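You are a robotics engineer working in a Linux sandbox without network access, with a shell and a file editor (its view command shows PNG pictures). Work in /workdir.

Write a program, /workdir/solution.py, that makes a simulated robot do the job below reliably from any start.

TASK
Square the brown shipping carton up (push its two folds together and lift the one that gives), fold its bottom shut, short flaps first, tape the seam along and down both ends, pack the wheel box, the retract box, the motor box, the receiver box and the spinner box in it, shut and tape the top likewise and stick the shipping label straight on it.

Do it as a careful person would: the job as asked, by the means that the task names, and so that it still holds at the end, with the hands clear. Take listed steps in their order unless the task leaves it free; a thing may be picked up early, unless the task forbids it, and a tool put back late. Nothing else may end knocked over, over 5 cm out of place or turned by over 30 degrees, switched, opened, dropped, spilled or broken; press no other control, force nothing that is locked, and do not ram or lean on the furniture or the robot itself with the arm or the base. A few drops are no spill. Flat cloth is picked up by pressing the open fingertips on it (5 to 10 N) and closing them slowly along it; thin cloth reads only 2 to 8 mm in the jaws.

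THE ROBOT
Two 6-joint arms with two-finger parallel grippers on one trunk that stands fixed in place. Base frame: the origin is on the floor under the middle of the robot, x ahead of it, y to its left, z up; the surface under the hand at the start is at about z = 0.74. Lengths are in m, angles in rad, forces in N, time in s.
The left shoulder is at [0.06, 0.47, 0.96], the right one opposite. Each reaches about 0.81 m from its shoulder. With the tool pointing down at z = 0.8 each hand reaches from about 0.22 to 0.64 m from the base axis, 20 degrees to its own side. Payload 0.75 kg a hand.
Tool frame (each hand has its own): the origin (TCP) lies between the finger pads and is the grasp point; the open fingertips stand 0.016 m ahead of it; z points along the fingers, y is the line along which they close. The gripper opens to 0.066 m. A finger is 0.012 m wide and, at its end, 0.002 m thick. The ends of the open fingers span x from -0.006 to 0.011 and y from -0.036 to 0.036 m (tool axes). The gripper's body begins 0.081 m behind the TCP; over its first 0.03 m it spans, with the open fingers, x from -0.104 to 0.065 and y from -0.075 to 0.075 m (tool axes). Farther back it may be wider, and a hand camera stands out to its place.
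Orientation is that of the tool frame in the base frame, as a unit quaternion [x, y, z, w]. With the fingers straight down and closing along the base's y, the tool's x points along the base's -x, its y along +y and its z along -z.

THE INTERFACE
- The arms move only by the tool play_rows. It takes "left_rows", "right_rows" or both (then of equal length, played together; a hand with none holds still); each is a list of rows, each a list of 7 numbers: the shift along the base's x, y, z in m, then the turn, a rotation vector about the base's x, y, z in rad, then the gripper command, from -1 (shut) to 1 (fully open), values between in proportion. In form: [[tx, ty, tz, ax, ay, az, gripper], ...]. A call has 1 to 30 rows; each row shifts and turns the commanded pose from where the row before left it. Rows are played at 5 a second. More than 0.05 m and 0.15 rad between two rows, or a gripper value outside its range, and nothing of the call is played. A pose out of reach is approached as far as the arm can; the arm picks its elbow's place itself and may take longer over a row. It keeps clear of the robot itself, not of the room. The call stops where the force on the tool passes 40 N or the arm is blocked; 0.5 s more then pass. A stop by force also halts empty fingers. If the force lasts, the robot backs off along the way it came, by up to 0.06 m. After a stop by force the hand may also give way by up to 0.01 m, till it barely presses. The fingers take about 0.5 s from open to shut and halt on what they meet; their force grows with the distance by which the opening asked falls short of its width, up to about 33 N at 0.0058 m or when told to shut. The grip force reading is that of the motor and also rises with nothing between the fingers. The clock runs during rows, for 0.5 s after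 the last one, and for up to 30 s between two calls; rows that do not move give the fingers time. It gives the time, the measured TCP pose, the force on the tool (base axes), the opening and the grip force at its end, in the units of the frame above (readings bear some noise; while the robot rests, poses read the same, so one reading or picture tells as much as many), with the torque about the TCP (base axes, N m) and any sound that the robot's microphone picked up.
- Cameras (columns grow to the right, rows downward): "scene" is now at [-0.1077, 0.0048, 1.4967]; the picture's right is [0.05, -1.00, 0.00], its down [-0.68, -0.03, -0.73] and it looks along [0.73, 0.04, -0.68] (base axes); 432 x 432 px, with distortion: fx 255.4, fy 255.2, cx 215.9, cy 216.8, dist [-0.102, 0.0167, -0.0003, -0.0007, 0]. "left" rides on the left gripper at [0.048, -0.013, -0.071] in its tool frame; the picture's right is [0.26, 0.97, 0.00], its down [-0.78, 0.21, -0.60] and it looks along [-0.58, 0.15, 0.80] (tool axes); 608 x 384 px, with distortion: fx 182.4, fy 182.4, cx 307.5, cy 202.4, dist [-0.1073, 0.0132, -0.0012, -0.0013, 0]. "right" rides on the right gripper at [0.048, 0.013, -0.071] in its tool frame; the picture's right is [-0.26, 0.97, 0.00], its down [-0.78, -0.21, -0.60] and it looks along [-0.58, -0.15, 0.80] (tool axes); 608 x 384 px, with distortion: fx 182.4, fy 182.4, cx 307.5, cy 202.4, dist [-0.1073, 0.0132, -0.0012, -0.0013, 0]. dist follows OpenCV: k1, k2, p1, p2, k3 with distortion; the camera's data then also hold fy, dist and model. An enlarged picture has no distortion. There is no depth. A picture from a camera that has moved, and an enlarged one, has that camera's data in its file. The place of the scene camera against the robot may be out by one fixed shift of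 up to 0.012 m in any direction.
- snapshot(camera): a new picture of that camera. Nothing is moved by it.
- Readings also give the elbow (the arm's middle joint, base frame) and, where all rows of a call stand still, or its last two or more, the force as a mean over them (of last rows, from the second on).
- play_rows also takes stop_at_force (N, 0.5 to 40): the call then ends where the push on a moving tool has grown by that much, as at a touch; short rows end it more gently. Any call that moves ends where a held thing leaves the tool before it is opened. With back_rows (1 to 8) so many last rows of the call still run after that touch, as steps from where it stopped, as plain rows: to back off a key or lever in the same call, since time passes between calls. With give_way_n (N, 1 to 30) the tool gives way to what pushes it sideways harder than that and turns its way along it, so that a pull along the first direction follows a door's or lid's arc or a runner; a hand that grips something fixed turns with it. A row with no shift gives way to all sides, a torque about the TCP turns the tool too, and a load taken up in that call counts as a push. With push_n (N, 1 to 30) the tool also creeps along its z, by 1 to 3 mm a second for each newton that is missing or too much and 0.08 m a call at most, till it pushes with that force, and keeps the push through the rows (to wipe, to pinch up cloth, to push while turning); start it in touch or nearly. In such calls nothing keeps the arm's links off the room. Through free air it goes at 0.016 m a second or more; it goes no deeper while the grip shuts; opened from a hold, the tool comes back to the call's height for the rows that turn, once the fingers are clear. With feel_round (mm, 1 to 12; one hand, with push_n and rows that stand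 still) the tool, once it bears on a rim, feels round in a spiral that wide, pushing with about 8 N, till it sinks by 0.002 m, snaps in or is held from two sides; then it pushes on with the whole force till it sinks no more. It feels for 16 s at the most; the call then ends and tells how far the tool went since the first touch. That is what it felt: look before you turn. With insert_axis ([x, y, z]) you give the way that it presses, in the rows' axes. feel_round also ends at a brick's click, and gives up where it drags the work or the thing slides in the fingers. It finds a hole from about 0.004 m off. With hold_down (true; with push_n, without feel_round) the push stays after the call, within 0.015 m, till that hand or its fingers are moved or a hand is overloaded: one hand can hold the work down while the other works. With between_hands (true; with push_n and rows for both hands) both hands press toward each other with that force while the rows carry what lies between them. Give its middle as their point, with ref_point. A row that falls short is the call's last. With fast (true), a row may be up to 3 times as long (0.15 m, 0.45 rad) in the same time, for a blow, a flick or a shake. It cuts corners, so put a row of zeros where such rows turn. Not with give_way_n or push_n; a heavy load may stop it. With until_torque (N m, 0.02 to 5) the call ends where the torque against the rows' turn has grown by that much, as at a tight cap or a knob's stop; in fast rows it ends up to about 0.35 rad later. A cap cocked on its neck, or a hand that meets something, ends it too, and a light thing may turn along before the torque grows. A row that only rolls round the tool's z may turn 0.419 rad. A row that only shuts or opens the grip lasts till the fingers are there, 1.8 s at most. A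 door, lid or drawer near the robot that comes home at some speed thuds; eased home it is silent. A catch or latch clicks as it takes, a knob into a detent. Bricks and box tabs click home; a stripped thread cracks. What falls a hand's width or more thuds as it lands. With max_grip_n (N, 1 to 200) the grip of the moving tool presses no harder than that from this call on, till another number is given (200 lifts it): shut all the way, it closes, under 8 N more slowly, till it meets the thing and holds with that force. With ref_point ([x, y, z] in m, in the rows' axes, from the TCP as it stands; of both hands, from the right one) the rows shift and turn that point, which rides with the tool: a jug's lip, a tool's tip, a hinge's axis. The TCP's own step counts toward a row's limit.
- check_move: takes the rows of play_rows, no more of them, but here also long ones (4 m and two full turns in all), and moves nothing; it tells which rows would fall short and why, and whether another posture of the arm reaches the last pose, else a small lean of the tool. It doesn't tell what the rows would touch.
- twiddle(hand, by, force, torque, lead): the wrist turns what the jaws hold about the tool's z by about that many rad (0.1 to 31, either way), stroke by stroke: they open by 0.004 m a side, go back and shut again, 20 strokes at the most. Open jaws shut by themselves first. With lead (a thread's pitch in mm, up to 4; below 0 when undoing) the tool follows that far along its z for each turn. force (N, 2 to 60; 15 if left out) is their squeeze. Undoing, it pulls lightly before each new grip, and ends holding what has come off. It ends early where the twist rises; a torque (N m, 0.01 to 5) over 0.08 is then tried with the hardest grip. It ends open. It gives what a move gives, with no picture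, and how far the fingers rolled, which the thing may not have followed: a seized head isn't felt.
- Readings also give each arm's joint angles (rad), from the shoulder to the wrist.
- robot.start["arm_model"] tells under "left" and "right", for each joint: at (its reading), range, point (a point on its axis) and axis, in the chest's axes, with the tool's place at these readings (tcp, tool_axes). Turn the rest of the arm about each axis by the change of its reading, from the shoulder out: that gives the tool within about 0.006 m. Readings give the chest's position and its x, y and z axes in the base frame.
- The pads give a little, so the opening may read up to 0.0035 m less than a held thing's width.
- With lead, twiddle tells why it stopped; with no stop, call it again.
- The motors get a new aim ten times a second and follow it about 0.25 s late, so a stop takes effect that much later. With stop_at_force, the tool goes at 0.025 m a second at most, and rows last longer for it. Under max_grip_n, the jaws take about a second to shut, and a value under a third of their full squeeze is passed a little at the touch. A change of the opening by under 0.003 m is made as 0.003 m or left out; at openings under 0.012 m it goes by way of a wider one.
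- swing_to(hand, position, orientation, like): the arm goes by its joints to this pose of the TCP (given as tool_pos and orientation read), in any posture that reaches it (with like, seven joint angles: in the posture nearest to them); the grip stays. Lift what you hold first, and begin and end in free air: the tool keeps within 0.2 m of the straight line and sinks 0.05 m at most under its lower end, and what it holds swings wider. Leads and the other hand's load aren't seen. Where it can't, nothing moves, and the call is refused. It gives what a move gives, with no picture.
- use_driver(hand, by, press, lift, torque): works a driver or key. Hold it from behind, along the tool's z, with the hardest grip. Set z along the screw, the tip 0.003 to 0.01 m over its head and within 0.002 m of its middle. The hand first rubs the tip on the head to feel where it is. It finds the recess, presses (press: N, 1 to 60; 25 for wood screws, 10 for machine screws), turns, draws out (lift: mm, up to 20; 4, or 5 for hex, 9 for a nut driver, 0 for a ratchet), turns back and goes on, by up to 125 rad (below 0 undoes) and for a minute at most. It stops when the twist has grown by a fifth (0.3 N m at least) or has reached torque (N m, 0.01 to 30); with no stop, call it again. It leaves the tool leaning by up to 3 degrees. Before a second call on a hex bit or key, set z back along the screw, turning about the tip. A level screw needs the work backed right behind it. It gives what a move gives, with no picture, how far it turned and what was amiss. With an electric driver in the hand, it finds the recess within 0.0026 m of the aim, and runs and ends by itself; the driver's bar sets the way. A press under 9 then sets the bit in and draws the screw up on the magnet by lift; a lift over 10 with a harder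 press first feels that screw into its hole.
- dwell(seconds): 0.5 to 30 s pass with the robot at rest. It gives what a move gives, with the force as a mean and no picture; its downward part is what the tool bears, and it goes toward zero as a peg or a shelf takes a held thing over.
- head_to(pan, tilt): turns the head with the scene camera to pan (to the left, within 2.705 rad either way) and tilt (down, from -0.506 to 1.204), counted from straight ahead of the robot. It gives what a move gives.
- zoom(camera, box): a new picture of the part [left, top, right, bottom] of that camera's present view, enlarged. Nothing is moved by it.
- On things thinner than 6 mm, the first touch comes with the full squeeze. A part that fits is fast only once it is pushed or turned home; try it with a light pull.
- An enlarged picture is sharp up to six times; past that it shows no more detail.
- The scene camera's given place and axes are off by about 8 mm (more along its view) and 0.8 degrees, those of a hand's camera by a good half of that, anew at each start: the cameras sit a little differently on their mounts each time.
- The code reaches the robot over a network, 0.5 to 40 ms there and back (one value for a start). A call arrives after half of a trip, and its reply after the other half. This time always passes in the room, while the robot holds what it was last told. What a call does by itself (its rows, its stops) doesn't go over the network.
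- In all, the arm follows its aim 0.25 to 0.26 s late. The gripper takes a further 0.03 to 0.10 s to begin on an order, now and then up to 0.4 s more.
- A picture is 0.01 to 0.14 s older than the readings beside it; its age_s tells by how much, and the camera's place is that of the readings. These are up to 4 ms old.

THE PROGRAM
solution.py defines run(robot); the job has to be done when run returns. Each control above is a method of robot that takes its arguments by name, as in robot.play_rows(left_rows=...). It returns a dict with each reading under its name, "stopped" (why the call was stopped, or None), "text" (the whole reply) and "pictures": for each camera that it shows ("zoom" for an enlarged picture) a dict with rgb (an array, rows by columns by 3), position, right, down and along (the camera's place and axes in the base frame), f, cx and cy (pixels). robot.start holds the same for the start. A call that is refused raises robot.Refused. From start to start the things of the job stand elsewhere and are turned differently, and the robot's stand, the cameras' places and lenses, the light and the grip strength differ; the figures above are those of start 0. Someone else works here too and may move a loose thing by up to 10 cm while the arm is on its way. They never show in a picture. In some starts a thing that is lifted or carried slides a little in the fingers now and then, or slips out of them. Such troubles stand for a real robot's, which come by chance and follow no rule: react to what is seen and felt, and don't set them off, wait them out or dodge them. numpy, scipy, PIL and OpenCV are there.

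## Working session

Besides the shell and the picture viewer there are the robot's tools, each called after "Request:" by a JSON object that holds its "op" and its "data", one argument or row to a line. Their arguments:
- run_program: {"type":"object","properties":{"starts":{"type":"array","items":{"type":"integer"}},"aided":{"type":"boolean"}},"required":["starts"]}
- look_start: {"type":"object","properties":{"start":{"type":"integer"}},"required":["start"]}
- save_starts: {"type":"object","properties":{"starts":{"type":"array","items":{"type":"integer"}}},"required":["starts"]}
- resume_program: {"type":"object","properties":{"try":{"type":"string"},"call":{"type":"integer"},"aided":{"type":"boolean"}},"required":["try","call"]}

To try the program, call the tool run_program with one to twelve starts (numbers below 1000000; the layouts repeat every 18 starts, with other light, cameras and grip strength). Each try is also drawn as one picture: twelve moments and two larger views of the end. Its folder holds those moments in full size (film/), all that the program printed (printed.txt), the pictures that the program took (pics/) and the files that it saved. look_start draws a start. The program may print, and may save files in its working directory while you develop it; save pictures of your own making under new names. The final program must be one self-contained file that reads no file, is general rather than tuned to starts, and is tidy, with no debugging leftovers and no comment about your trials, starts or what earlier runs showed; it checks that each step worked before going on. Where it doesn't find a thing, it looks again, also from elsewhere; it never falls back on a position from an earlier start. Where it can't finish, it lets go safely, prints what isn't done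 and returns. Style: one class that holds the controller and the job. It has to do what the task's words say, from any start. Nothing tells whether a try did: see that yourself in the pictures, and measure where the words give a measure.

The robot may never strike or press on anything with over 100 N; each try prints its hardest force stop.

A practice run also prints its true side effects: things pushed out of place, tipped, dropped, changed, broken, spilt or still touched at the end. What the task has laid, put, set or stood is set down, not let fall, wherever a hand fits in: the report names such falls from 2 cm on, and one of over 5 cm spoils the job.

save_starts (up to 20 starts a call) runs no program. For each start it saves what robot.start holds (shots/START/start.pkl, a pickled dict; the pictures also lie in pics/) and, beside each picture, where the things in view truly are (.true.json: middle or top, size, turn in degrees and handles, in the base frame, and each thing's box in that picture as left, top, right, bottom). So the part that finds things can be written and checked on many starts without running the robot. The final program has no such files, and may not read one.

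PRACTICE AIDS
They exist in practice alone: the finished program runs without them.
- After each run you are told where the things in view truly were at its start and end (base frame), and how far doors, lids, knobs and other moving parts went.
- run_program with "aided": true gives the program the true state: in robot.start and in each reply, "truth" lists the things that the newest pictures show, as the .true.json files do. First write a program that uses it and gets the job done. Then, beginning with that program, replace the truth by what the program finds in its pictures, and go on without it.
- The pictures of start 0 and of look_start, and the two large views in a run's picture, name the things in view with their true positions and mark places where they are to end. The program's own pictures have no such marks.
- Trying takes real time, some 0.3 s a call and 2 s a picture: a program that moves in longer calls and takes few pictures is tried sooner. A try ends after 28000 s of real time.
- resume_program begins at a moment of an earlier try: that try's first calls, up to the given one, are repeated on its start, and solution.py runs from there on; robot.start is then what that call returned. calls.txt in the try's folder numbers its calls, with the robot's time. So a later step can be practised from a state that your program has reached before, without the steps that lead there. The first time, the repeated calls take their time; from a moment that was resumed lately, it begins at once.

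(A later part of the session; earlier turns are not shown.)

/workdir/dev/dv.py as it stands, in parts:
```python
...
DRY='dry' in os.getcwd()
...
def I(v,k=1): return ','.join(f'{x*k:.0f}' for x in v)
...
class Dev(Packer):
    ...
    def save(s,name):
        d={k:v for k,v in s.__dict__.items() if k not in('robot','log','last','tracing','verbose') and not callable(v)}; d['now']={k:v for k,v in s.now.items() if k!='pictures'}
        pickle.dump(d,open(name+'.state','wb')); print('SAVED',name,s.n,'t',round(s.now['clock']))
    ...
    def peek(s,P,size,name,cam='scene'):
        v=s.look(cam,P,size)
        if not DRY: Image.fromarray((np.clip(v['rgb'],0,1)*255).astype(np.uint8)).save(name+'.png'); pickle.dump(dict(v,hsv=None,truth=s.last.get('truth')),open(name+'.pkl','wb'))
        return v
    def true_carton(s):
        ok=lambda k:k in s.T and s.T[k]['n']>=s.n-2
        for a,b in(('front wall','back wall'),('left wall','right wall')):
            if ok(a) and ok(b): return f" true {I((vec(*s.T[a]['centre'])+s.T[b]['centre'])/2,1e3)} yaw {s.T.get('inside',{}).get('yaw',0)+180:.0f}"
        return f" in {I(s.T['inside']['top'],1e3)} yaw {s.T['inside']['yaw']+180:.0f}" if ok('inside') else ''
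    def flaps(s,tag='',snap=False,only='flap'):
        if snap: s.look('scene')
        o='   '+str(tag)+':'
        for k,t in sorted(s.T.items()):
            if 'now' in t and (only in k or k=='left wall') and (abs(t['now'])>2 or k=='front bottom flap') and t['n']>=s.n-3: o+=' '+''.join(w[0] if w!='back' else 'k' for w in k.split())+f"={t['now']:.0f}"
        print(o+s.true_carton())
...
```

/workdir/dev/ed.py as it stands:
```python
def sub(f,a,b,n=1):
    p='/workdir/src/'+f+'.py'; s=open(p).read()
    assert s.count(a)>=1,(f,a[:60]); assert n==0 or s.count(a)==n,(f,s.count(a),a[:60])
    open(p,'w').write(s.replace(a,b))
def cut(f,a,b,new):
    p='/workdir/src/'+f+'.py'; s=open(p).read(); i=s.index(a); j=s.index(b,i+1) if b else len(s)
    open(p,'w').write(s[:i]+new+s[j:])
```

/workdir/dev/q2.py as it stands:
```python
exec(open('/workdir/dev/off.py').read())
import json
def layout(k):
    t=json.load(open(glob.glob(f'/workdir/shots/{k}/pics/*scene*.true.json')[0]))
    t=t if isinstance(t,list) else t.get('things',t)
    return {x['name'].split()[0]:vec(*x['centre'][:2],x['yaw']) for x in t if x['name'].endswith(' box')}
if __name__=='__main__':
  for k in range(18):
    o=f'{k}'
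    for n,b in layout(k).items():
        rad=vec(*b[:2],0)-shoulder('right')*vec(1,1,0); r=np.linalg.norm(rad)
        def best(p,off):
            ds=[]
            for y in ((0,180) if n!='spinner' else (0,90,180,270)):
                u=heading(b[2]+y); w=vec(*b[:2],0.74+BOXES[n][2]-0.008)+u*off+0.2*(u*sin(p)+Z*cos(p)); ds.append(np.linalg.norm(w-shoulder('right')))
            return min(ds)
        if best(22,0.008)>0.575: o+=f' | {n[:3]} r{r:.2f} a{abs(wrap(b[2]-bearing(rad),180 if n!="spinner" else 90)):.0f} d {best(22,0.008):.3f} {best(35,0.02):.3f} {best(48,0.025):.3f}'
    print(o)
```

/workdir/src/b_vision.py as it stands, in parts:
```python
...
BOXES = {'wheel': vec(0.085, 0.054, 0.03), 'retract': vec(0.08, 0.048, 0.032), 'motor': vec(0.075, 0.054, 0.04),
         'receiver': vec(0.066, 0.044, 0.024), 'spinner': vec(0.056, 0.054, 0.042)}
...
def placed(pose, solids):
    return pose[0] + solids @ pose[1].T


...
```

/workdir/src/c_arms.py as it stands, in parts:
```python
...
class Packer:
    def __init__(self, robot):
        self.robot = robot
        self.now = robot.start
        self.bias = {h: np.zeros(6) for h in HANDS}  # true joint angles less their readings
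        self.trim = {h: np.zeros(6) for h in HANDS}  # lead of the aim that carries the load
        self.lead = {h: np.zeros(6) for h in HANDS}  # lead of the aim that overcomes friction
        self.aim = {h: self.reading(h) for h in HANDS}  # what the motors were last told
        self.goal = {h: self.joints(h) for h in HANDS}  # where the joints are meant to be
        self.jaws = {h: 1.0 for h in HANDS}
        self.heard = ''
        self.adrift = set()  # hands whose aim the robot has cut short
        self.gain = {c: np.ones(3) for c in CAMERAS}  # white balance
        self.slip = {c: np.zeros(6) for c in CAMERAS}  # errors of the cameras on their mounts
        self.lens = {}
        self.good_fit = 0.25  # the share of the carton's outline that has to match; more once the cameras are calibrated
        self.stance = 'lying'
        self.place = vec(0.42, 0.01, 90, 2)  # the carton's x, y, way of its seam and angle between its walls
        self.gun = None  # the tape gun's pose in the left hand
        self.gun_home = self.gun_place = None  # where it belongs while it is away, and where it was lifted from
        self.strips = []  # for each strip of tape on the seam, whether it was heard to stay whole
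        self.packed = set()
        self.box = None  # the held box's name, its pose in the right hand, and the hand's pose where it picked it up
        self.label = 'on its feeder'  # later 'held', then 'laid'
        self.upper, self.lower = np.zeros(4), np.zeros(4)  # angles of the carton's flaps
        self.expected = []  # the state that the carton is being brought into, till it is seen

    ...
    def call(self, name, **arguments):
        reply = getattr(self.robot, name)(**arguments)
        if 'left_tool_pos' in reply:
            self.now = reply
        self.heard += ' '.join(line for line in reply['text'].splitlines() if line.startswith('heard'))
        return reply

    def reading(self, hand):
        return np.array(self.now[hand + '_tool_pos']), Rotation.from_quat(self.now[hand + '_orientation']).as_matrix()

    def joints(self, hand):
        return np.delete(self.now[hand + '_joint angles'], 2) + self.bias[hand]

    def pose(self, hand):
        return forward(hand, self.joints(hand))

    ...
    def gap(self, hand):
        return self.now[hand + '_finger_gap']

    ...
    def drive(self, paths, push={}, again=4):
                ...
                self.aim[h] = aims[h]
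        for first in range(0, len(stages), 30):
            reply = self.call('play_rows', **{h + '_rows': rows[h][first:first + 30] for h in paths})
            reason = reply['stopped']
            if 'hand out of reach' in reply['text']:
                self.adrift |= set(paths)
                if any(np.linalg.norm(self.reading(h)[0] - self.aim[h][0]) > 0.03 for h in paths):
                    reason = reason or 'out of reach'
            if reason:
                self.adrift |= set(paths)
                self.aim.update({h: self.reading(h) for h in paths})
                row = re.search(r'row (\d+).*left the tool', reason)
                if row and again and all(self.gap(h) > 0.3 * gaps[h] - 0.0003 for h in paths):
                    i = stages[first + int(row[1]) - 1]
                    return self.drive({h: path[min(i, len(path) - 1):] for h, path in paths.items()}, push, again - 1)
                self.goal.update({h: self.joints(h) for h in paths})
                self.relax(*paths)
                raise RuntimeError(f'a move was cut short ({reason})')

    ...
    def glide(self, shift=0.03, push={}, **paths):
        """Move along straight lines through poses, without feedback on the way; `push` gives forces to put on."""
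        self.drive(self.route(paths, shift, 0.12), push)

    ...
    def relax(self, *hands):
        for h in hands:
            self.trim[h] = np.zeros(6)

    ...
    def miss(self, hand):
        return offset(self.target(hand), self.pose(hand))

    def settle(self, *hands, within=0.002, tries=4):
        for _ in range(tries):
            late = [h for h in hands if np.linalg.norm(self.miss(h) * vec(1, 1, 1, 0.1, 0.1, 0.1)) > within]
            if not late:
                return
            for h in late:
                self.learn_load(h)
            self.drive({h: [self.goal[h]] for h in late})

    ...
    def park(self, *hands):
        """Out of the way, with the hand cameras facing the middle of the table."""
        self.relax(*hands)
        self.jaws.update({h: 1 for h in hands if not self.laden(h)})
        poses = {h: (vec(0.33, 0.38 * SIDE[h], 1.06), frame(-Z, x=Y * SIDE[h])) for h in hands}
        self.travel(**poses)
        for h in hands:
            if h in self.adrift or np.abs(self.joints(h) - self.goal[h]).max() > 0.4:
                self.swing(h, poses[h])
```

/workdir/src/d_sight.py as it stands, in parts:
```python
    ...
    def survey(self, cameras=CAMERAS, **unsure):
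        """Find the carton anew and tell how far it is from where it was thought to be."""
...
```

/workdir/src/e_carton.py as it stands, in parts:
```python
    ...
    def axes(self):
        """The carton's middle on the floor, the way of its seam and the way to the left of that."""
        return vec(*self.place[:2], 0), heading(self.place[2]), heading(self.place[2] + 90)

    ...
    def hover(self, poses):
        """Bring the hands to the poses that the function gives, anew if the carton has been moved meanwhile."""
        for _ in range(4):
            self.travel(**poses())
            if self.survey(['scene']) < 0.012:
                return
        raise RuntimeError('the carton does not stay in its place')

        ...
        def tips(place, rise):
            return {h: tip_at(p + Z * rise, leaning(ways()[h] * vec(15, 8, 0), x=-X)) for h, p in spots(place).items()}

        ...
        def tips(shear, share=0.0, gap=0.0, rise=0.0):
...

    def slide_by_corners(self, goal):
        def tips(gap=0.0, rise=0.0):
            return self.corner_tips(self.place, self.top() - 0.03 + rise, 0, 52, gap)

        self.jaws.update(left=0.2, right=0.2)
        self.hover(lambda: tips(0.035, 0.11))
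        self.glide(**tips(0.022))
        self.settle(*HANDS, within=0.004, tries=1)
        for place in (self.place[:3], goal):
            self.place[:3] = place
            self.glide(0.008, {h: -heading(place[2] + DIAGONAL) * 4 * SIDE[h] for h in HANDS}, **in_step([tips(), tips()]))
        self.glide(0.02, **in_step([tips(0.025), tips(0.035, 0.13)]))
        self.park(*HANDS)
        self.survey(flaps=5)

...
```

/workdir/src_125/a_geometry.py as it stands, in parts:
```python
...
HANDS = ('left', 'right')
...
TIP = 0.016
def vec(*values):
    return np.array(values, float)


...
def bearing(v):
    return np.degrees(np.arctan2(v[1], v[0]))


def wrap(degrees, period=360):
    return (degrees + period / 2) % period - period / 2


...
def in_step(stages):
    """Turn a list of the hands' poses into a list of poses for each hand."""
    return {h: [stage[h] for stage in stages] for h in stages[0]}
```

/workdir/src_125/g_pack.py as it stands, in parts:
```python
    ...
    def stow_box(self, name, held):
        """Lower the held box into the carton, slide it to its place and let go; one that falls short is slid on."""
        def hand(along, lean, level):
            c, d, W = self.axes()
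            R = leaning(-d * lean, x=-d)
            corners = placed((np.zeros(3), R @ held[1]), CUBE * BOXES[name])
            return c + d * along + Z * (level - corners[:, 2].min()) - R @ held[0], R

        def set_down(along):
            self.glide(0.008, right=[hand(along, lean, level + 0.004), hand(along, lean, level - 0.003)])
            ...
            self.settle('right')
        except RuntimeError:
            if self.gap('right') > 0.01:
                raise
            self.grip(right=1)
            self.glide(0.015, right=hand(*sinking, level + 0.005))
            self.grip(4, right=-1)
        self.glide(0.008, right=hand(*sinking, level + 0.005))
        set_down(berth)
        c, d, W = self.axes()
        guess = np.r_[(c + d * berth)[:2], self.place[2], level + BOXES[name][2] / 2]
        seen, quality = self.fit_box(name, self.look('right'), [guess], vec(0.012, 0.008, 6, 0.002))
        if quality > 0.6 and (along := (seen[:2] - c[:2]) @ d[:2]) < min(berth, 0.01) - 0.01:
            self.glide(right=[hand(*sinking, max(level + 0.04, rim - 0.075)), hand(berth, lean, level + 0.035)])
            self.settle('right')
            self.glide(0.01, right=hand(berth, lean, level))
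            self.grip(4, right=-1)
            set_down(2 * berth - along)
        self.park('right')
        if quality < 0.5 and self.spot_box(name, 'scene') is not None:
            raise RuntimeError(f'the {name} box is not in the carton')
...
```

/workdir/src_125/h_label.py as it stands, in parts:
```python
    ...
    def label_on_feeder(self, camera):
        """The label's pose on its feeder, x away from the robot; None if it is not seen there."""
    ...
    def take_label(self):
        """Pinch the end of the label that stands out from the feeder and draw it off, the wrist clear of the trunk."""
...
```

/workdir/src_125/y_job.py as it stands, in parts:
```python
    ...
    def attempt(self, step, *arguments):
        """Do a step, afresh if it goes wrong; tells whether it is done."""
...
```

```bash
cd /workdir; cp -r src src_133; cat > /tmp/e.py <<'E'
exec(open('dev/ed.py').read())
sub('c_arms',"""            self.now = reply
""","""            self.now = reply
        if reply.get('stopped'):  # both hands are then told to stay where they are
            self.adrift = set(HANDS)
            self.aim = {h: self.reading(h) for h in HANDS}
""")
sub('c_arms',"""            if reason:
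                self.adrift |= set(paths)
                self.aim.update({h: self.reading(h) for h in paths})
""","""            if reason:
                self.aim.update({h: self.reading(h) for h in paths})
""")
sub('c_arms',"""                self.goal.update({h: self.joints(h) for h in paths})
                self.relax(*paths)
""","""                self.goal = {h: self.joints(h) for h in HANDS}
                self.relax(*HANDS)
""")
sub('c_arms',"""    def settle(self, *hands, within=0.002, tries=4):
        for _ in range(tries):
            late = [h for h in hands if np.linalg.norm(self.miss(h) * vec(1, 1, 1, 0.1, 0.1, 0.1)) > within]
""","""    def astray(self, hand):
        return np.linalg.norm(self.miss(hand) * vec(1, 1, 1, 0.1, 0.1, 0.1))

    def settle(self, *hands, within=0.002, tries=4):
        for _ in range(tries):
            late = [h for h in hands if self.astray(h) > within]
""")
sub('c_arms',"if h in self.adrift or np.abs(","if h in self.adrift or self.astray(h) > 0.025 or np.abs(")
sub('e_carton',"""    def slide_by_corners(self, goal):
""","""    def slide_by_corners(self, goal):
        \"\"\"Move the carton between the two hands, which come in from below its flared flaps.\"\"\"
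""")
sub('e_carton',"""        self.hover(lambda: tips(0.035, 0.11))
        self.glide(**tips(0.022))
        self.settle(*HANDS, within=0.004, tries=1)
        for place""","""        self.hover(lambda: tips(0.055, 0.12))
        self.glide(**in_step([tips(0.05, 0.04), tips(0.022)]))
        self.settle(*HANDS, within=0.004, tries=1)
        for place""")
sub('e_carton',"self.glide(0.02, **in_step([tips(0.025), tips(0.035, 0.13)]))\n        self.park(*HANDS)\n        self.survey(flaps=5)","self.glide(0.02, **in_step([tips(0.025), tips(0.05, 0.04), tips(0.055, 0.13)]))\n        self.park(*HANDS)\n        self.survey(flaps=5)")
sub('g_pack',"""        set_down(berth)
        c, d, W = self.axes()
""","""        set_down(berth)
        self.survey(['scene'])
        c, d, W = self.axes()
        flap_edge = np.sqrt(FLAP**2 - (rim - FLAP - BOARD - level - BOXES[name][2]) ** 2) - LONG
""")
sub('g_pack',"< min(berth, 0.01) - 0.01:","< flap_edge + BOXES[name][0] / 2 + 0.002:")
sub('g_pack',"one that falls short is slid on.","one in the near flap's way is slid on.")
E
python3 /tmp/e.py; cat > dev/x1.py <<'E'
def main(robot,S):
    s=Dev(robot); S.append(s); s.attempt(s.calibrate); s.save('01calibrate')
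    s.near=lambda *a:True
    def fl():
        o=''
        for c in ('scene','left'):
            lay=Packer.label_on_feeder(s,c); t=s.T.get('shipping label')
            if lay and t: o+=f" {c} q{LASTQ[0]:.2f} {I(lay[0]-t['centre'],1e3)} /{wrap(bearing(lay[1]@X)-t['yaw']-90,180):.0f}"
            else: o+=f" {c} none"
            if lay or c=='scene': best=lay
        print(f'[{s.n}] f{_K[0]}',o, t and I(t['centre'],1e3))
        return best if s.v.setdefault('i',0) or s.v.update(i=1) else Packer.label_on_feeder(s,'scene')
    if not DRY: s.find_label=fl
    g=s.grip
    def grip(*a,**k):
        P=placed(s.pose('left'),Z*TIP); s.peek(P,0.12,'before'); g(*a,**k); a=s.gap('left'); s.peek(P,0.12,'after')
        print('   tip',I(P,1e3),'gap',round(a*1e3,1),'F',I(s.now['left_contact_force']))
    s.grip=grip
    s.take_label(); print('   gap',s.gap('left')); s.peek(placed(s.pose('left'),Z*0.04),0.25,'held'); s.peek(None,None,'heldl','left')
E
cat dev/mk.sh; cat dev/p1.py dev/x1.py > dev/m8.py; bash dev/mk.sh dev/m8.py | tail -5; python3 - <<'E'
import numpy as np
LONG, WIDE, TALL, FLAP, BOARD = 0.12, 0.085, 0.0467, 0.085, 0.004
for n,top,L in (('wheel',.779,.085),('retract',.811,.08),('motor',.789,.075),('receiver',.835,.066),('spinner',.831,.056)):
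    print(n, np.sqrt(FLAP**2-(0.841-top)**2)-LONG+L/2+.002)
E
```

```text
#!/bin/bash
# usage: mk.sh main.py [state]   builds the dev solution and dry-runs it
cd /workdir; cat src/[a-y]_*.py dev/dv.py dev/g.py "$1" > solution.py; python3 dev/dry.py $2
dry ok 44
wheel -0.017353632959573394
retract 0.001529868602934378
motor -0.013261618103942977
receiver -0.00021202915507411053
spinner -0.005590284919329334
```

Request:
{"op": "run_program", "data": {
  "starts": [84,96,98,99,100,102,103,104,107],
  "aided": true
}}

```text
start 84: the program ran to its end; ended at 51 s after 57 calls; force stops 0; side effects: ship label is still touched; picture: runs/134_start84/film.png
truly, at the start (base frame, m): wheel box middle [0.387, -0.462, 0.755], turned -27.0 degrees; brown shipping carton inside top [0.29, 0.105, 0.828], turned -90.0 degrees; retract box middle [0.231, -0.355, 0.756], turned 2.0 degrees; motor box middle [0.498, -0.326, 0.76], turned -81.0 degrees; receiver box middle [0.389, -0.304, 0.752], turned -64.0 degrees; spinner box middle [0.539, -0.421, 0.761], turned -114.0 degrees; shipping label middle [0.42, 0.465, 0.815], turned -90.0 degrees; brown shipping carton right wall middle [0.335, -0.1, 0.745], turned to 2.0 degrees (shut 90.0, open 0.0); brown shipping carton back top flap middle [0.429, -0.065, 0.752], turned to 0.0 degrees (shut 90.0, open 0.0); brown shipping carton back wall middle [0.335, -0.065, 0.752], turned to 178.0 degrees (shut 90.0, open 0.0); brown shipping carton left bottom flap middle [0.245, 0.14, 0.749], turned to 0.0 degrees (shut 90.0, open 0.0); brown shipping carton front bottom flap middle [0.241, 0.105, 0.742], turned to 0.0 degrees (shut 90.0, open 0.0); brown shipping carton left wall middle [0.335, 0.14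, 0.749], turned to 2.0 degrees (shut 90.0, open 0.0); brown shipping carton back bottom flap middle [0.241, -0.065, 0.752], turned to 0.0 degrees (shut 90.0, open 0.0); brown shipping carton left top flap middle [0.425, 0.14, 0.749], turned to 0.0 degrees (shut 90.0, open 0.0); brown shipping carton front top flap middle [0.429, 0.105, 0.742], turned to 0.0 degrees (shut 90.0, open 0.0)
truly, at the end (base frame, m): wheel box middle [0.387, -0.462, 0.755], turned -27.0 degrees; brown shipping carton inside top [0.29, 0.105, 0.828], turned -90.0 degrees; retract box middle [0.231, -0.355, 0.756], turned 2.0 degrees; motor box middle [0.498, -0.326, 0.76], turned -81.0 degrees; receiver box middle [0.389, -0.304, 0.752], turned -64.0 degrees; spinner box middle [0.539, -0.421, 0.761], turned -114.0 degrees; shipping label middle [0.374, 0.466, 0.962], turned -94.0 degrees; label feeder middle [0.446, 0.465, 0.777], turned -90.0 degrees; red tape gun middle [0.354, 0.33, 0.769], turned 0.0 degrees; brown shipping carton left wall middle [0.335, 0.14, 0.749], turned to 2.0 degrees (shut 90.0, open 0.0); brown shipping carton left bottom flap middle [0.245, 0.14, 0.749], turned to 0.0 degrees (shut 90.0, open 0.0); brown shipping carton left top flap middle [0.425, 0.14, 0.749], turned to 0.0 degrees (shut 90.0, open 0.0); brown shipping carton right wall middle [0.335, -0.1, 0.745], turned to 2.0 degrees (shut 90.0, open 0.0); black banana plug middle [0.521, -0.591, 0.746], turned 180.0 degrees; brown shipping carton back wall middle [0.335, -0.065, 0.752], turned to 178.0 degrees (shut 90.0, open 0.0); brown shipping carton front bottom flap middle [0.241, 0.105, 0.742], turned to 0.0 degrees (shut 90.0, open 0.0)
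truly, parts that move: brown shipping carton right wall turns from 90 (shut) to 0 (open) degrees: 2 at the start, 2 to 2 on the way, 2 at the end; brown shipping carton back top flap turns from 90 (shut) to 0 (open) degrees: 0 at the start, 0 to 0 on the way, 0 at the end; brown shipping carton back wall turns from 90 (shut) to 0 (open) degrees: 178 at the start, 178 to 178 on the way, 178 at the end; brown shipping carton left bottom flap turns from 90 (shut) to 0 (open) degrees: 0 at the start, 0 to 0 on the way, 0 at the end; brown shipping carton front bottom flap turns from 90 (shut) to 0 (open) degrees: 0 at the start, 0 to 0 on the way, 0 at the end; brown shipping carton left wall turns from 90 (shut) to 0 (open) degrees: 2 at the start, 2 to 2 on the way, 2 at the end; brown shipping carton back bottom flap turns from 90 (shut) to 0 (open) degrees: 0 at the start, 0 to 0 on the way, 0 at the end; brown shipping carton left top flap turns from 90 (shut) to 0 (open) degrees: 0 at the start, 0 to 0 on the way, 0 at the end

start 96: the program ran to its end; ended at 51 s after 57 calls; force stops 0; side effects: ship label is still touched; picture: runs/134_start96/film.png
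truly, at the start (base frame, m): wheel box middle [0.589, -0.242, 0.755], turned -129.0 degrees; brown shipping carton inside top [0.369, 0.106, 0.828], turned -84.0 degrees; retract box middle [0.623, -0.387, 0.756], turned 65.0 degrees; motor box middle [0.459, -0.238, 0.76], turned -91.0 degrees; receiver box middle [0.512, -0.357, 0.752], turned 18.0 degrees; spinner box middle [0.34, -0.327, 0.761], turned 68.0 degrees; shipping label middle [0.43, 0.476, 0.815], turned -94.0 degrees; brown shipping carton left bottom flap middle [0.32, 0.137, 0.749], turned to 0.0 degrees (shut 90.0, open 0.0); brown shipping carton front bottom flap middle [0.32, 0.101, 0.742], turned to 0.0 degrees (shut 90.0, open 0.0); brown shipping carton left wall middle [0.41, 0.146, 0.749], turned to 2.0 degrees (shut 90.0, open 0.0); brown shipping carton back bottom flap middle [0.338, -0.068, 0.752], turned to 0.0 degrees (shut 90.0, open 0.0); brown shipping carton back wall middle [0.431, -0.058, 0.752], turned to 178.0 degrees (shut 90.0, open 0.0); brown shipping carton left top flap middle [0.499, 0.155, 0.749], turned to 0.0 degrees (shut 90.0, open 0.0); brown shipping carton front top flap middle [0.507, 0.121, 0.742], turned to 0.0 degrees (shut 90.0, open 0.0); brown shipping carton back top flap middle [0.524, -0.048, 0.752], turned to 0.0 degrees (shut 90.0, open 0.0); red tape gun middle [0.433, 0.332, 0.769], turned 0.0 degrees
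truly, at the end (base frame, m): brown shipping carton middle [0.413, 0.111, 0.742], turned -84.0 degrees; wheel box middle [0.589, -0.242, 0.755], turned -129.0 degrees; brown shipping carton inside top [0.369, 0.106, 0.828], turned -84.0 degrees; retract box middle [0.623, -0.387, 0.756], turned 65.0 degrees; motor box middle [0.459, -0.238, 0.76], turned -91.0 degrees; receiver box middle [0.512, -0.357, 0.752], turned 18.0 degrees; spinner box middle [0.34, -0.327, 0.761], turned 68.0 degrees; shipping label middle [0.38, 0.479, 0.966], turned -98.0 degrees; label feeder middle [0.456, 0.475, 0.777], turned -94.0 degrees; red tape gun middle [0.433, 0.332, 0.769], turned 0.0 degrees; brown shipping carton left wall middle [0.41, 0.146, 0.749], turned to 2.0 degrees (shut 90.0, open 0.0); brown shipping carton left bottom flap middle [0.32, 0.137, 0.749], turned to 0.0 degrees (shut 90.0, open 0.0); brown shipping carton back bottom flap middle [0.338, -0.068, 0.752], turned to 0.0 degrees (shut 90.0, open 0.0); brown shipping carton left top flap middle [0.499, 0.155, 0.749], turned to 0.0 degrees (shut 90.0, open 0.0)
truly, parts that move: brown shipping carton left bottom flap turns from 90 (shut) to 0 (open) degrees: 0 at the start, 0 to 0 on the way, 0 at the end; brown shipping carton front bottom flap turns from 90 (shut) to 0 (open) degrees: 0 at the start, 0 to 0 on the way, 0 at the end; brown shipping carton left wall turns from 90 (shut) to 0 (open) degrees: 2 at the start, 2 to 2 on the way, 2 at the end; brown shipping carton back bottom flap turns from 90 (shut) to 0 (open) degrees: 0 at the start, 0 to 0 on the way, 0 at the end; brown shipping carton back wall turns from 90 (shut) to 0 (open) degrees: 178 at the start, 178 to 178 on the way, 178 at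 the end; brown shipping carton left top flap turns from 90 (shut) to 0 (open) degrees: 0 at the start, 0 to 0 on the way, 0 at the end; brown shipping carton front top flap turns from 90 (shut) to 0 (open) degrees: 0 at the start, 0 to 0 on the way, 0 at the end; brown shipping carton back top flap turns from 90 (shut) to 0 (open) degrees: 0 at the start, 0 to 0 on the way, 0 at the end

start 98: the program ran to its end; ended at 53 s after 56 calls; force stops 0; side effects: ship label is still touched; picture: runs/134_start98/film.png
truly, at the start (base frame, m): wheel box middle [0.393, -0.329, 0.755], turned 15.0 degrees; brown shipping carton inside top [0.389, 0.078, 0.828], turned -99.0 degrees; retract box middle [0.613, -0.299, 0.756], turned 174.0 degrees; motor box middle [0.297, -0.268, 0.76], turned -97.0 degrees; receiver box middle [0.302, -0.389, 0.752], turned 87.0 degrees; spinner box middle [0.411, -0.425, 0.761], turned 113.0 degrees; shipping label middle [0.503, 0.481, 0.815], turned -91.0 degrees; brown shipping carton back bottom flap middle [0.315, -0.082, 0.752], turned to 0.0 degrees (shut 90.0, open 0.0); brown shipping carton front bottom flap middle [0.341, 0.086, 0.742], turned to 0.0 degrees (shut 90.0, open 0.0); brown shipping carton left bottom flap middle [0.35, 0.12, 0.749], turned to 0.0 degrees (shut 90.0, open 0.0); brown shipping carton back wall middle [0.408, -0.096, 0.752], turned to 178.0 degrees (shut 90.0, open 0.0); brown shipping carton left wall middle [0.439, 0.106, 0.749], turned to 2.0 degrees (shut 90.0, open 0.0); brown shipping carton back top flap middle [0.501, -0.11, 0.752], turned to 0.0 degrees (shut 90.0, open 0.0); brown shipping carton left top flap middle [0.528, 0.093, 0.749], turned to 0.0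 degrees (shut 90.0, open 0.0); brown shipping carton front top flap middle [0.526, 0.058, 0.742], turned to 0.0 degrees (shut 90.0, open 0.0); red tape gun middle [0.424, 0.325, 0.769], turned 0.0 degrees
truly, at the end (base frame, m): brown shipping carton middle [0.433, 0.072, 0.742], turned -99.0 degrees; wheel box middle [0.393, -0.329, 0.755], turned 15.0 degrees; brown shipping carton inside top [0.389, 0.078, 0.828], turned -99.0 degrees; retract box middle [0.613, -0.299, 0.756], turned 174.0 degrees; motor box middle [0.297, -0.268, 0.76], turned -97.0 degrees; receiver box middle [0.302, -0.389, 0.752], turned 87.0 degrees; spinner box middle [0.411, -0.425, 0.761], turned 113.0 degrees; shipping label middle [0.395, 0.483, 0.976], turned -95.0 degrees; label feeder middle [0.529, 0.481, 0.777], turned -91.0 degrees; red tape gun middle [0.424, 0.325, 0.769], turned 0.0 degrees; brown shipping carton back wall middle [0.408, -0.096, 0.752], turned to 178.0 degrees (shut 90.0, open 0.0); brown shipping carton back bottom flap middle [0.315, -0.082, 0.752], turned to 0.0 degrees (shut 90.0, open 0.0); brown shipping carton back top flap middle [0.501, -0.11, 0.752], turned to 0.0 degrees (shut 90.0, open 0.0); brown shipping carton left bottom flap middle [0.35, 0.12, 0.749], turned to 0.0 degrees (shut 90.0, open 0.0)
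truly, parts that move: brown shipping carton back bottom flap turns from 90 (shut) to 0 (open) degrees: 0 at the start, 0 to 0 on the way, 0 at the end; brown shipping carton front bottom flap turns from 90 (shut) to 0 (open) degrees: 0 at the start, 0 to 0 on the way, 0 at the end; brown shipping carton left bottom flap turns from 90 (shut) to 0 (open) degrees: 0 at the start, 0 to 0 on the way, 0 at the end; brown shipping carton back wall turns from 90 (shut) to 0 (open) degrees: 178 at the start, 178 to 178 on the way, 178 at the end; brown shipping carton left wall turns from 90 (shut) to 0 (open) degrees: 2 at the start, 2 to 2 on the way, 2 at the end; brown shipping carton back top flap turns from 90 (shut) to 0 (open) degrees: 0 at the start, 0 to 0 on the way, 0 at the end; brown shipping carton left top flap turns from 90 (shut) to 0 (open) degrees: 0 at the start, 0 to 0 on the way, 0 at the end; brown shipping carton front top flap turns from 90 (shut) to 0 (open) degrees: 0 at the start, 0 to 0 on the way, 0 at the end

start 99: the program ran to its end; ended at 55 s after 59 calls; force stops 0; side effects: ship label is still touched; picture: runs/134_start99/film.png
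truly, at the start (base frame, m): wheel box middle [0.627, -0.282, 0.755], turned -55.0 degrees; brown shipping carton inside top [0.411, 0.108, 0.828], turned -86.0 degrees; retract box middle [0.666, -0.116, 0.756], turned -48.0 degrees; motor box middle [0.301, -0.37, 0.76], turned -104.0 degrees; receiver box middle [0.489, -0.289, 0.752], turned 13.0 degrees; spinner box middle [0.393, -0.283, 0.761], turned -124.0 degrees; shipping label middle [0.439, 0.478, 0.815], turned -97.0 degrees; brown shipping carton left bottom flap middle [0.363, 0.14, 0.749], turned to 0.0 degrees (shut 90.0, open 0.0); brown shipping carton left wall middle [0.453, 0.147, 0.749], turned to 2.0 degrees (shut 90.0, open 0.0); brown shipping carton front bottom flap middle [0.362, 0.105, 0.742], turned to 0.0 degrees (shut 90.0, open 0.0); brown shipping carton left top flap middle [0.543, 0.153, 0.749], turned to 0.0 degrees (shut 90.0, open 0.0); brown shipping carton front top flap middle [0.549, 0.119, 0.742], turned to 0.0 degrees (shut 90.0, open 0.0); brown shipping carton back bottom flap middle [0.374, -0.065, 0.752], turned to 0.0 degrees (shut 90.0, open 0.0); red tape gun middle [0.478, 0.315, 0.769], turned 0.0 degrees; brown shipping carton back wall middle [0.468, -0.058, 0.752], turned to 178.0 degrees (shut 90.0, open 0.0); brown shipping carton right bottom flap middle [0.381, -0.099, 0.745], turned to -0.0 degrees (shut 90.0, open 0.0)
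truly, at the end (base frame, m): brown shipping carton middle [0.456, 0.112, 0.742], turned -86.0 degrees; wheel box middle [0.627, -0.282, 0.755], turned -55.0 degrees; brown shipping carton inside top [0.411, 0.108, 0.828], turned -86.0 degrees; retract box middle [0.666, -0.116, 0.756], turned -48.0 degrees; motor box middle [0.301, -0.37, 0.76], turned -104.0 degrees; receiver box middle [0.489, -0.289, 0.752], turned 13.0 degrees; spinner box middle [0.393, -0.283, 0.761], turned -124.0 degrees; shipping label middle [0.391, 0.481, 0.976], turned -100.0 degrees; label feeder middle [0.465, 0.475, 0.777], turned -97.0 degrees; red tape gun middle [0.478, 0.315, 0.769], turned 0.0 degrees; brown shipping carton left bottom flap middle [0.363, 0.14, 0.749], turned to 0.0 degrees (shut 90.0, open 0.0); brown shipping carton left wall middle [0.453, 0.147, 0.749], turned to 2.0 degrees (shut 90.0, open 0.0); brown shipping carton back bottom flap middle [0.374, -0.065, 0.752], turned to 0.0 degrees (shut 90.0, open 0.0)
truly, parts that move: brown shipping carton left bottom flap turns from 90 (shut) to 0 (open) degrees: 0 at the start, 0 to 0 on the way, 0 at the end; brown shipping carton left wall turns from 90 (shut) to 0 (open) degrees: 2 at the start, 2 to 2 on the way, 2 at the end; brown shipping carton front bottom flap turns from 90 (shut) to 0 (open) degrees: 0 at the start, 0 to 0 on the way, 0 at the end; brown shipping carton left top flap turns from 90 (shut) to 0 (open) degrees: 0 at the start, 0 to 0 on the way, 0 at the end; brown shipping carton front top flap turns from 90 (shut) to 0 (open) degrees: 0 at the start, 0 to 0 on the way, 0 at the end; brown shipping carton back bottom flap turns from 90 (shut) to 0 (open) degrees: 0 at the start, 0 to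 0 on the way, 0 at the end; brown shipping carton back wall turns from 90 (shut) to 0 (open) degrees: 178 at the start, 178 to 178 on the way, 178 at the end; brown shipping carton right bottom flap turns from 90 (shut) to 0 (open) degrees: -0 at the start, -0 to -0 on the way, -0 at the end

start 100: the program ran to its end; ended at 52 s after 55 calls; force stops 0; side effects: ship label is still touched; picture: runs/134_start100/film.png
truly, at the start (base frame, m): wheel box middle [0.459, -0.241, 0.755], turned -152.0 degrees; brown shipping carton inside top [0.345, 0.084, 0.828], turned -70.0 degrees; retract box middle [0.593, -0.28, 0.756], turned 11.0 degrees; motor box middle [0.327, -0.24, 0.76], turned 173.0 degrees; receiver box middle [0.338, -0.396, 0.752], turned -19.0 degrees; spinner box middle [0.662, -0.094, 0.761], turned -34.0 degrees; shipping label middle [0.492, 0.468, 0.815], turned -87.0 degrees; brown shipping carton back bottom flap middle [0.358, -0.092, 0.752], turned to 0.0 degrees (shut 90.0, open 0.0); brown shipping carton back wall middle [0.446, -0.059, 0.752], turned to 178.0 degrees (shut 90.0, open 0.0); brown shipping carton left bottom flap middle [0.29, 0.101, 0.749], turned to 0.0 degrees (shut 90.0, open 0.0); brown shipping carton back top flap middle [0.534, -0.026, 0.752], turned to 0.0 degrees (shut 90.0, open 0.0); brown shipping carton front bottom flap middle [0.299, 0.067, 0.742], turned to 0.0 degrees (shut 90.0, open 0.0); brown shipping carton left wall middle [0.374, 0.133, 0.749], turned to 2.0 degrees (shut 90.0, open 0.0); brown shipping carton left top flap middle [0.459, 0.164, 0.749], turned to 0.0 degrees (shut 90.0, open 0.0); brown shipping carton front top flap middle [0.474, 0.133,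 0.742], turned to 0.0 degrees (shut 90.0, open 0.0); red tape gun middle [0.43, 0.32, 0.769], turned -1.0 degrees
truly, at the end (base frame, m): brown shipping carton middle [0.387, 0.1, 0.742], turned -70.0 degrees; wheel box middle [0.459, -0.241, 0.755], turned -152.0 degrees; brown shipping carton inside top [0.345, 0.084, 0.828], turned -70.0 degrees; retract box middle [0.593, -0.28, 0.756], turned 11.0 degrees; motor box middle [0.327, -0.24, 0.76], turned 173.0 degrees; receiver box middle [0.338, -0.396, 0.752], turned -19.0 degrees; spinner box middle [0.662, -0.094, 0.761], turned -34.0 degrees; shipping label middle [0.403, 0.468, 0.961], turned -87.0 degrees; label feeder middle [0.518, 0.469, 0.777], turned -87.0 degrees; red tape gun middle [0.43, 0.32, 0.769], turned -1.0 degrees; brown shipping carton left top flap middle [0.459, 0.164, 0.749], turned to 0.0 degrees (shut 90.0, open 0.0); brown shipping carton left wall middle [0.374, 0.133, 0.749], turned to 2.0 degrees (shut 90.0, open 0.0); brown shipping carton back bottom flap middle [0.358, -0.092, 0.752], turned to 0.0 degrees (shut 90.0, open 0.0); brown shipping carton front top flap middle [0.474, 0.133, 0.742], turned to 0.0 degrees (shut 90.0, open 0.0); brown shipping carton left bottom flap middle [0.29, 0.101, 0.749], turned to 0.0 degrees (shut 90.0, open 0.0)
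truly, parts that move: brown shipping carton back bottom flap turns from 90 (shut) to 0 (open) degrees: 0 at the start, 0 to 0 on the way, 0 at the end; brown shipping carton back wall turns from 90 (shut) to 0 (open) degrees: 178 at the start, 178 to 178 on the way, 178 at the end; brown shipping carton left bottom flap turns from 90 (shut) to 0 (open) degrees: 0 at the start, 0 to 0 on the way, 0 at the end; brown shipping carton back top flap turns from 90 (shut) to 0 (open) degrees: 0 at the start, 0 to 0 on the way, 0 at the end; brown shipping carton front bottom flap turns from 90 (shut) to 0 (open) degrees: 0 at the start, 0 to 0 on the way, 0 at the end; brown shipping carton left wall turns from 90 (shut) to 0 (open) degrees: 2 at the start, 2 to 2 on the way, 2 at the end; brown shipping carton left top flap turns from 90 (shut) to 0 (open) degrees: 0 at the start, 0 to 0 on the way, 0 at the end; brown shipping carton front top flap turns from 90 (shut) to 0 (open) degrees: 0 at the start, 0 to 0 on the way, 0 at the end

start 102: the program ran to its end; ended at 52 s after 56 calls; force stops 0; side effects: ship label is still touched; picture: runs/134_start102/film.png
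truly, at the start (base frame, m): wheel box middle [0.387, -0.462, 0.755], turned -27.0 degrees; brown shipping carton inside top [0.29, 0.105, 0.828], turned -90.0 degrees; retract box middle [0.231, -0.355, 0.756], turned 2.0 degrees; motor box middle [0.498, -0.326, 0.76], turned -81.0 degrees; receiver box middle [0.389, -0.304, 0.752], turned -64.0 degrees; spinner box middle [0.539, -0.421, 0.761], turned -114.0 degrees; shipping label middle [0.42, 0.465, 0.815], turned -90.0 degrees; brown shipping carton left wall middle [0.335, 0.14, 0.749], turned to 2.0 degrees (shut 90.0, open 0.0); brown shipping carton left top flap middle [0.425, 0.14, 0.749], turned to 0.0 degrees (shut 90.0, open 0.0); brown shipping carton left bottom flap middle [0.245, 0.14, 0.749], turned to 0.0 degrees (shut 90.0, open 0.0); brown shipping carton front top flap middle [0.429, 0.105, 0.742], turned to 0.0 degrees (shut 90.0, open 0.0); brown shipping carton front bottom flap middle [0.241, 0.105, 0.742], turned to 0.0 degrees (shut 90.0, open 0.0); brown shipping carton back wall middle [0.335, -0.065, 0.752], turned to 178.0 degrees (shut 90.0, open 0.0); brown shipping carton back top flap middle [0.429, -0.065, 0.752], turned to 0.0 degrees (shut 90.0, open 0.0); brown shipping carton back bottom flap middle [0.241, -0.065, 0.752], turned to 0.0 degrees (shut 90.0, open 0.0); brown shipping carton right bottom flap middle [0.245, -0.1, 0.745], turned to -0.0 degrees (shut 90.0, open 0.0)
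truly, at the end (base frame, m): brown shipping carton middle [0.335, 0.105, 0.742], turned -90.0 degrees; wheel box middle [0.387, -0.462, 0.755], turned -27.0 degrees; brown shipping carton inside top [0.29, 0.105, 0.828], turned -90.0 degrees; retract box middle [0.231, -0.355, 0.756], turned 2.0 degrees; motor box middle [0.498, -0.326, 0.76], turned -81.0 degrees; receiver box middle [0.389, -0.304, 0.752], turned -64.0 degrees; spinner box middle [0.539, -0.421, 0.761], turned -114.0 degrees; shipping label middle [0.378, 0.466, 0.963], turned -92.0 degrees; label feeder middle [0.446, 0.465, 0.777], turned -90.0 degrees; red tape gun middle [0.354, 0.33, 0.769], turned 0.0 degrees; brown shipping carton left wall middle [0.335, 0.14, 0.749], turned to 2.0 degrees (shut 90.0, open 0.0); brown shipping carton left bottom flap middle [0.245, 0.14, 0.749], turned to 0.0 degrees (shut 90.0, open 0.0); brown shipping carton left top flap middle [0.425, 0.14, 0.749], turned to 0.0 degrees (shut 90.0, open 0.0); black banana plug middle [0.521, -0.591, 0.746], turned 180.0 degrees; brown shipping carton back wall middle [0.335, -0.065, 0.752], turned to 178.0 degrees (shut 90.0, open 0.0)
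truly, parts that move: brown shipping carton left wall turns from 90 (shut) to 0 (open) degrees: 2 at the start, 2 to 2 on the way, 2 at the end; brown shipping carton left top flap turns from 90 (shut) to 0 (open) degrees: 0 at the start, 0 to 0 on the way, 0 at the end; brown shipping carton left bottom flap turns from 90 (shut) to 0 (open) degrees: 0 at the start, 0 to 0 on the way, 0 at the end; brown shipping carton front top flap turns from 90 (shut) to 0 (open) degrees: 0 at the start, 0 to 0 on the way, 0 at the end; brown shipping carton front bottom flap turns from 90 (shut) to 0 (open) degrees: 0 at the start, 0 to 0 on the way, 0 at the end; brown shipping carton back wall turns from 90 (shut) to 0 (open) degrees: 178 at the start, 178 to 178 on the way, 178 at the end; brown shipping carton back top flap turns from 90 (shut) to 0 (open) degrees: 0 at the start, 0 to 0 on the way, 0 at the end; brown shipping carton back bottom flap turns from 90 (shut) to 0 (open) degrees: 0 at the start, 0 to 0 on the way, 0 at the end

start 103: the program ran to its end; ended at 54 s after 57 calls; force stops 0; side effects: ship label is still touched; picture: runs/134_start103/film.png
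truly, at the start (base frame, m): wheel box middle [0.692, -0.271, 0.755], turned -71.0 degrees; brown shipping carton inside top [0.34, 0.057, 0.828], turned -81.0 degrees; retract box middle [0.377, -0.396, 0.756], turned 126.0 degrees; motor box middle [0.325, -0.28, 0.76], turned -90.0 degrees; receiver box middle [0.568, -0.316, 0.752], turned 123.0 degrees; spinner box middle [0.442, -0.284, 0.761], turned 74.0 degrees; shipping label middle [0.603, 0.473, 0.815], turned -88.0 degrees; brown shipping carton left wall middle [0.378, 0.098, 0.749], turned to 2.0 degrees (shut 90.0, open 0.0); brown shipping carton left bottom flap middle [0.289, 0.084, 0.749], turned to 0.0 degrees (shut 90.0, open 0.0); brown shipping carton front bottom flap middle [0.291, 0.049, 0.742], turned to 0.0 degrees (shut 90.0, open 0.0); brown shipping carton left top flap middle [0.467, 0.113, 0.749], turned to 0.0 degrees (shut 90.0, open 0.0); brown shipping carton front top flap middle [0.476, 0.079, 0.742], turned to 0.0 degrees (shut 90.0, open 0.0); brown shipping carton back wall middle [0.411, -0.104, 0.752], turned to 178.0 degrees (shut 90.0, open 0.0); brown shipping carton back bottom flap middle [0.318, -0.119, 0.752], turned to 0.0 degrees (shut 90.0, open 0.0); brown shipping carton back top flap middle [0.504, -0.089, 0.752], turned to 0.0 degrees (shut 90.0, open 0.0); brown shipping carton right wall middle [0.417, -0.139, 0.745], turned to 2.0 degrees (shut 90.0, open 0.0)
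truly, at the end (base frame, m): brown shipping carton middle [0.384, 0.064, 0.742], turned -81.0 degrees; wheel box middle [0.692, -0.271, 0.755], turned -71.0 degrees; brown shipping carton inside top [0.34, 0.057, 0.828], turned -81.0 degrees; retract box middle [0.377, -0.396, 0.756], turned 126.0 degrees; motor box middle [0.325, -0.28, 0.76], turned -90.0 degrees; receiver box middle [0.568, -0.316, 0.752], turned 123.0 degrees; spinner box middle [0.442, -0.284, 0.761], turned 74.0 degrees; shipping label middle [0.483, 0.467, 0.982], turned -90.0 degrees; red tape gun middle [0.479, 0.321, 0.769], turned 1.0 degrees; label feeder middle [0.629, 0.474, 0.777], turned -88.0 degrees; brown shipping carton back bottom flap middle [0.318, -0.119, 0.752], turned to 0.0 degrees (shut 90.0, open 0.0); brown shipping carton back wall middle [0.411, -0.104, 0.752], turned to 178.0 degrees (shut 90.0, open 0.0); brown shipping carton left top flap middle [0.467, 0.113, 0.749], turned to 0.0 degrees (shut 90.0, open 0.0)
truly, parts that move: brown shipping carton left wall turns from 90 (shut) to 0 (open) degrees: 2 at the start, 2 to 2 on the way, 2 at the end; brown shipping carton left bottom flap turns from 90 (shut) to 0 (open) degrees: 0 at the start, 0 to 0 on the way, 0 at the end; brown shipping carton front bottom flap turns from 90 (shut) to 0 (open) degrees: 0 at the start, 0 to 0 on the way, 0 at the end; brown shipping carton left top flap turns from 90 (shut) to 0 (open) degrees: 0 at the start, 0 to 0 on the way, 0 at the end; brown shipping carton front top flap turns from 90 (shut) to 0 (open) degrees: 0 at the start, 0 to 0 on the way, 0 at the end; brown shipping carton back wall turns from 90 (shut) to 0 (open) degrees: 178 at the start, 178 to 178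 on the way, 178 at the end; brown shipping carton back bottom flap turns from 90 (shut) to 0 (open) degrees: 0 at the start, 0 to 0 on the way, 0 at the end; brown shipping carton back top flap turns from 90 (shut) to 0 (open) degrees: 0 at the start, 0 to 0 on the way, 0 at the end

start 104: the program ran to its end; ended at 53 s after 58 calls; force stops 0; side effects: ship label is still touched; picture: runs/134_start104/film.png
truly, at the start (base frame, m): wheel box middle [0.687, -0.331, 0.755], turned -75.0 degrees; brown shipping carton inside top [0.364, 0.153, 0.828], turned -100.0 degrees; retract box middle [0.446, -0.229, 0.756], turned 6.0 degrees; motor box middle [0.293, -0.252, 0.76], turned 60.0 degrees; receiver box middle [0.674, -0.125, 0.752], turned -156.0 degrees; spinner box middle [0.575, -0.251, 0.761], turned 3.0 degrees; shipping label middle [0.461, 0.518, 0.815], turned -89.0 degrees; red tape gun middle [0.449, 0.364, 0.769], turned 2.0 degrees; brown shipping carton left wall middle [0.414, 0.18, 0.749], turned to 2.0 degrees (shut 90.0, open 0.0); brown shipping carton left top flap middle [0.503, 0.163, 0.749], turned to 0.0 degrees (shut 90.0, open 0.0); brown shipping carton left bottom flap middle [0.326, 0.196, 0.749], turned to 0.0 degrees (shut 90.0, open 0.0); brown shipping carton front top flap middle [0.5, 0.128, 0.742], turned to 0.0 degrees (shut 90.0, open 0.0); brown shipping carton front bottom flap middle [0.316, 0.162, 0.742], turned to 0.0 degrees (shut 90.0, open 0.0); label feeder middle [0.487, 0.519, 0.777], turned -89.0 degrees; brown shipping carton back wall middle [0.377, -0.022, 0.752], turned to 178.0 degrees (shut 90.0, open 0.0); black banana plug middle [0.621, -0.541, 0.746], turned 180.0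 degrees
truly, at the end (base frame, m): brown shipping carton middle [0.408, 0.145, 0.742], turned -100.0 degrees; wheel box middle [0.687, -0.331, 0.755], turned -75.0 degrees; brown shipping carton inside top [0.364, 0.153, 0.828], turned -100.0 degrees; retract box middle [0.446, -0.229, 0.756], turned 6.0 degrees; motor box middle [0.293, -0.252, 0.76], turned 60.0 degrees; receiver box middle [0.674, -0.125, 0.752], turned -156.0 degrees; spinner box middle [0.575, -0.251, 0.761], turned 3.0 degrees; shipping label middle [0.409, 0.52, 0.964], turned -92.0 degrees; label feeder middle [0.487, 0.519, 0.777], turned -89.0 degrees; red tape gun middle [0.449, 0.364, 0.769], turned 2.0 degrees; brown shipping carton left bottom flap middle [0.326, 0.196, 0.749], turned to 0.0 degrees (shut 90.0, open 0.0); brown shipping carton left wall middle [0.414, 0.18, 0.749], turned to 2.0 degrees (shut 90.0, open 0.0); brown shipping carton front bottom flap middle [0.316, 0.162, 0.742], turned to 0.0 degrees (shut 90.0, open 0.0)
truly, parts that move: brown shipping carton left wall turns from 90 (shut) to 0 (open) degrees: 2 at the start, 2 to 2 on the way, 2 at the end; brown shipping carton left top flap turns from 90 (shut) to 0 (open) degrees: 0 at the start, 0 to 0 on the way, 0 at the end; brown shipping carton left bottom flap turns from 90 (shut) to 0 (open) degrees: 0 at the start, 0 to 0 on the way, 0 at the end; brown shipping carton front top flap turns from 90 (shut) to 0 (open) degrees: 0 at the start, 0 to 0 on the way, 0 at the end; brown shipping carton front bottom flap turns from 90 (shut) to 0 (open) degrees: 0 at the start, 0 to 0 on the way, 0 at the end; brown shipping carton back wall turns from 90 (shut) to 0 (open) degrees: 178 at the start, 178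 to 178 on the way, 178 at the end; brown shipping carton back top flap turns from 90 (shut) to 0 (open) degrees: 0 at the start, 0 to 0 on the way, 0 at the end; brown shipping carton back bottom flap turns from 90 (shut) to 0 (open) degrees: 0 at the start, 0 to 0 on the way, 0 at the end

start 107: the program ran to its end; ended at 54 s after 60 calls; force stops 0; side effects: ship label is still touched; picture: runs/134_start107/film.png
truly, at the start (base frame, m): wheel box middle [0.505, -0.445, 0.755], turned -90.0 degrees; brown shipping carton inside top [0.415, 0.075, 0.828], turned -86.0 degrees; retract box middle [0.636, -0.419, 0.756], turned -150.0 degrees; motor box middle [0.294, -0.353, 0.76], turned -139.0 degrees; receiver box middle [0.66, -0.156, 0.752], turned -22.0 degrees; spinner box middle [0.678, -0.291, 0.761], turned 34.0 degrees; shipping label middle [0.52, 0.465, 0.815], turned -90.0 degrees; brown shipping carton left bottom flap middle [0.368, 0.108, 0.749], turned to 0.0 degrees (shut 90.0, open 0.0); brown shipping carton front bottom flap middle [0.366, 0.072, 0.742], turned to 0.0 degrees (shut 90.0, open 0.0); brown shipping carton left wall middle [0.457, 0.113, 0.749], turned to 2.0 degrees (shut 90.0, open 0.0); brown shipping carton back bottom flap middle [0.377, -0.097, 0.752], turned to 0.0 degrees (shut 90.0, open 0.0); brown shipping carton right bottom flap middle [0.383, -0.132, 0.745], turned to -0.0 degrees (shut 90.0, open 0.0); brown shipping carton left top flap middle [0.547, 0.119, 0.749], turned to 0.0 degrees (shut 90.0, open 0.0); brown shipping carton back wall middle [0.471, -0.091, 0.752], turned to 178.0 degrees (shut 90.0, open 0.0); red tape gun middle [0.453, 0.331, 0.769], turned 0.0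 degrees; brown shipping carton front top flap middle [0.553, 0.084, 0.742], turned to 0.0 degrees (shut 90.0, open 0.0)
truly, at the end (base frame, m): brown shipping carton middle [0.46, 0.078, 0.742], turned -86.0 degrees; wheel box middle [0.505, -0.445, 0.755], turned -90.0 degrees; brown shipping carton inside top [0.415, 0.075, 0.828], turned -86.0 degrees; retract box middle [0.636, -0.419, 0.756], turned -150.0 degrees; motor box middle [0.294, -0.353, 0.76], turned -139.0 degrees; receiver box middle [0.66, -0.156, 0.752], turned -22.0 degrees; spinner box middle [0.678, -0.291, 0.761], turned 34.0 degrees; shipping label middle [0.404, 0.464, 0.977], turned -92.0 degrees; label feeder middle [0.546, 0.465, 0.777], turned -90.0 degrees; red tape gun middle [0.453, 0.331, 0.769], turned 0.0 degrees; brown shipping carton back bottom flap middle [0.377, -0.097, 0.752], turned to 0.0 degrees (shut 90.0, open 0.0); brown shipping carton left bottom flap middle [0.368, 0.108, 0.749], turned to 0.0 degrees (shut 90.0, open 0.0); brown shipping carton back wall middle [0.471, -0.091, 0.752], turned to 178.0 degrees (shut 90.0, open 0.0)
truly, parts that move: brown shipping carton left bottom flap turns from 90 (shut) to 0 (open) degrees: 0 at the start, 0 to 0 on the way, 0 at the end; brown shipping carton front bottom flap turns from 90 (shut) to 0 (open) degrees: 0 at the start, 0 to 0 on the way, 0 at the end; brown shipping carton left wall turns from 90 (shut) to 0 (open) degrees: 2 at the start, 2 to 2 on the way, 2 at the end; brown shipping carton back bottom flap turns from 90 (shut) to 0 (open) degrees: 0 at the start, 0 to 0 on the way, 0 at the end; brown shipping carton right bottom flap turns from 90 (shut) to 0 (open) degrees: -0 at the start, -0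 to -0 on the way, -0 at the end; brown shipping carton left top flap turns from 90 (shut) to 0 (open) degrees: 0 at the start, 0 to 0 on the way, 0 at the end; brown shipping carton back wall turns from 90 (shut) to 0 (open) degrees: 178 at the start, 178 to 178 on the way, 178 at the end; brown shipping carton front top flap turns from 90 (shut) to 0 (open) degrees: 0 at the start, 0 to 0 on the way, 0 at the end
```

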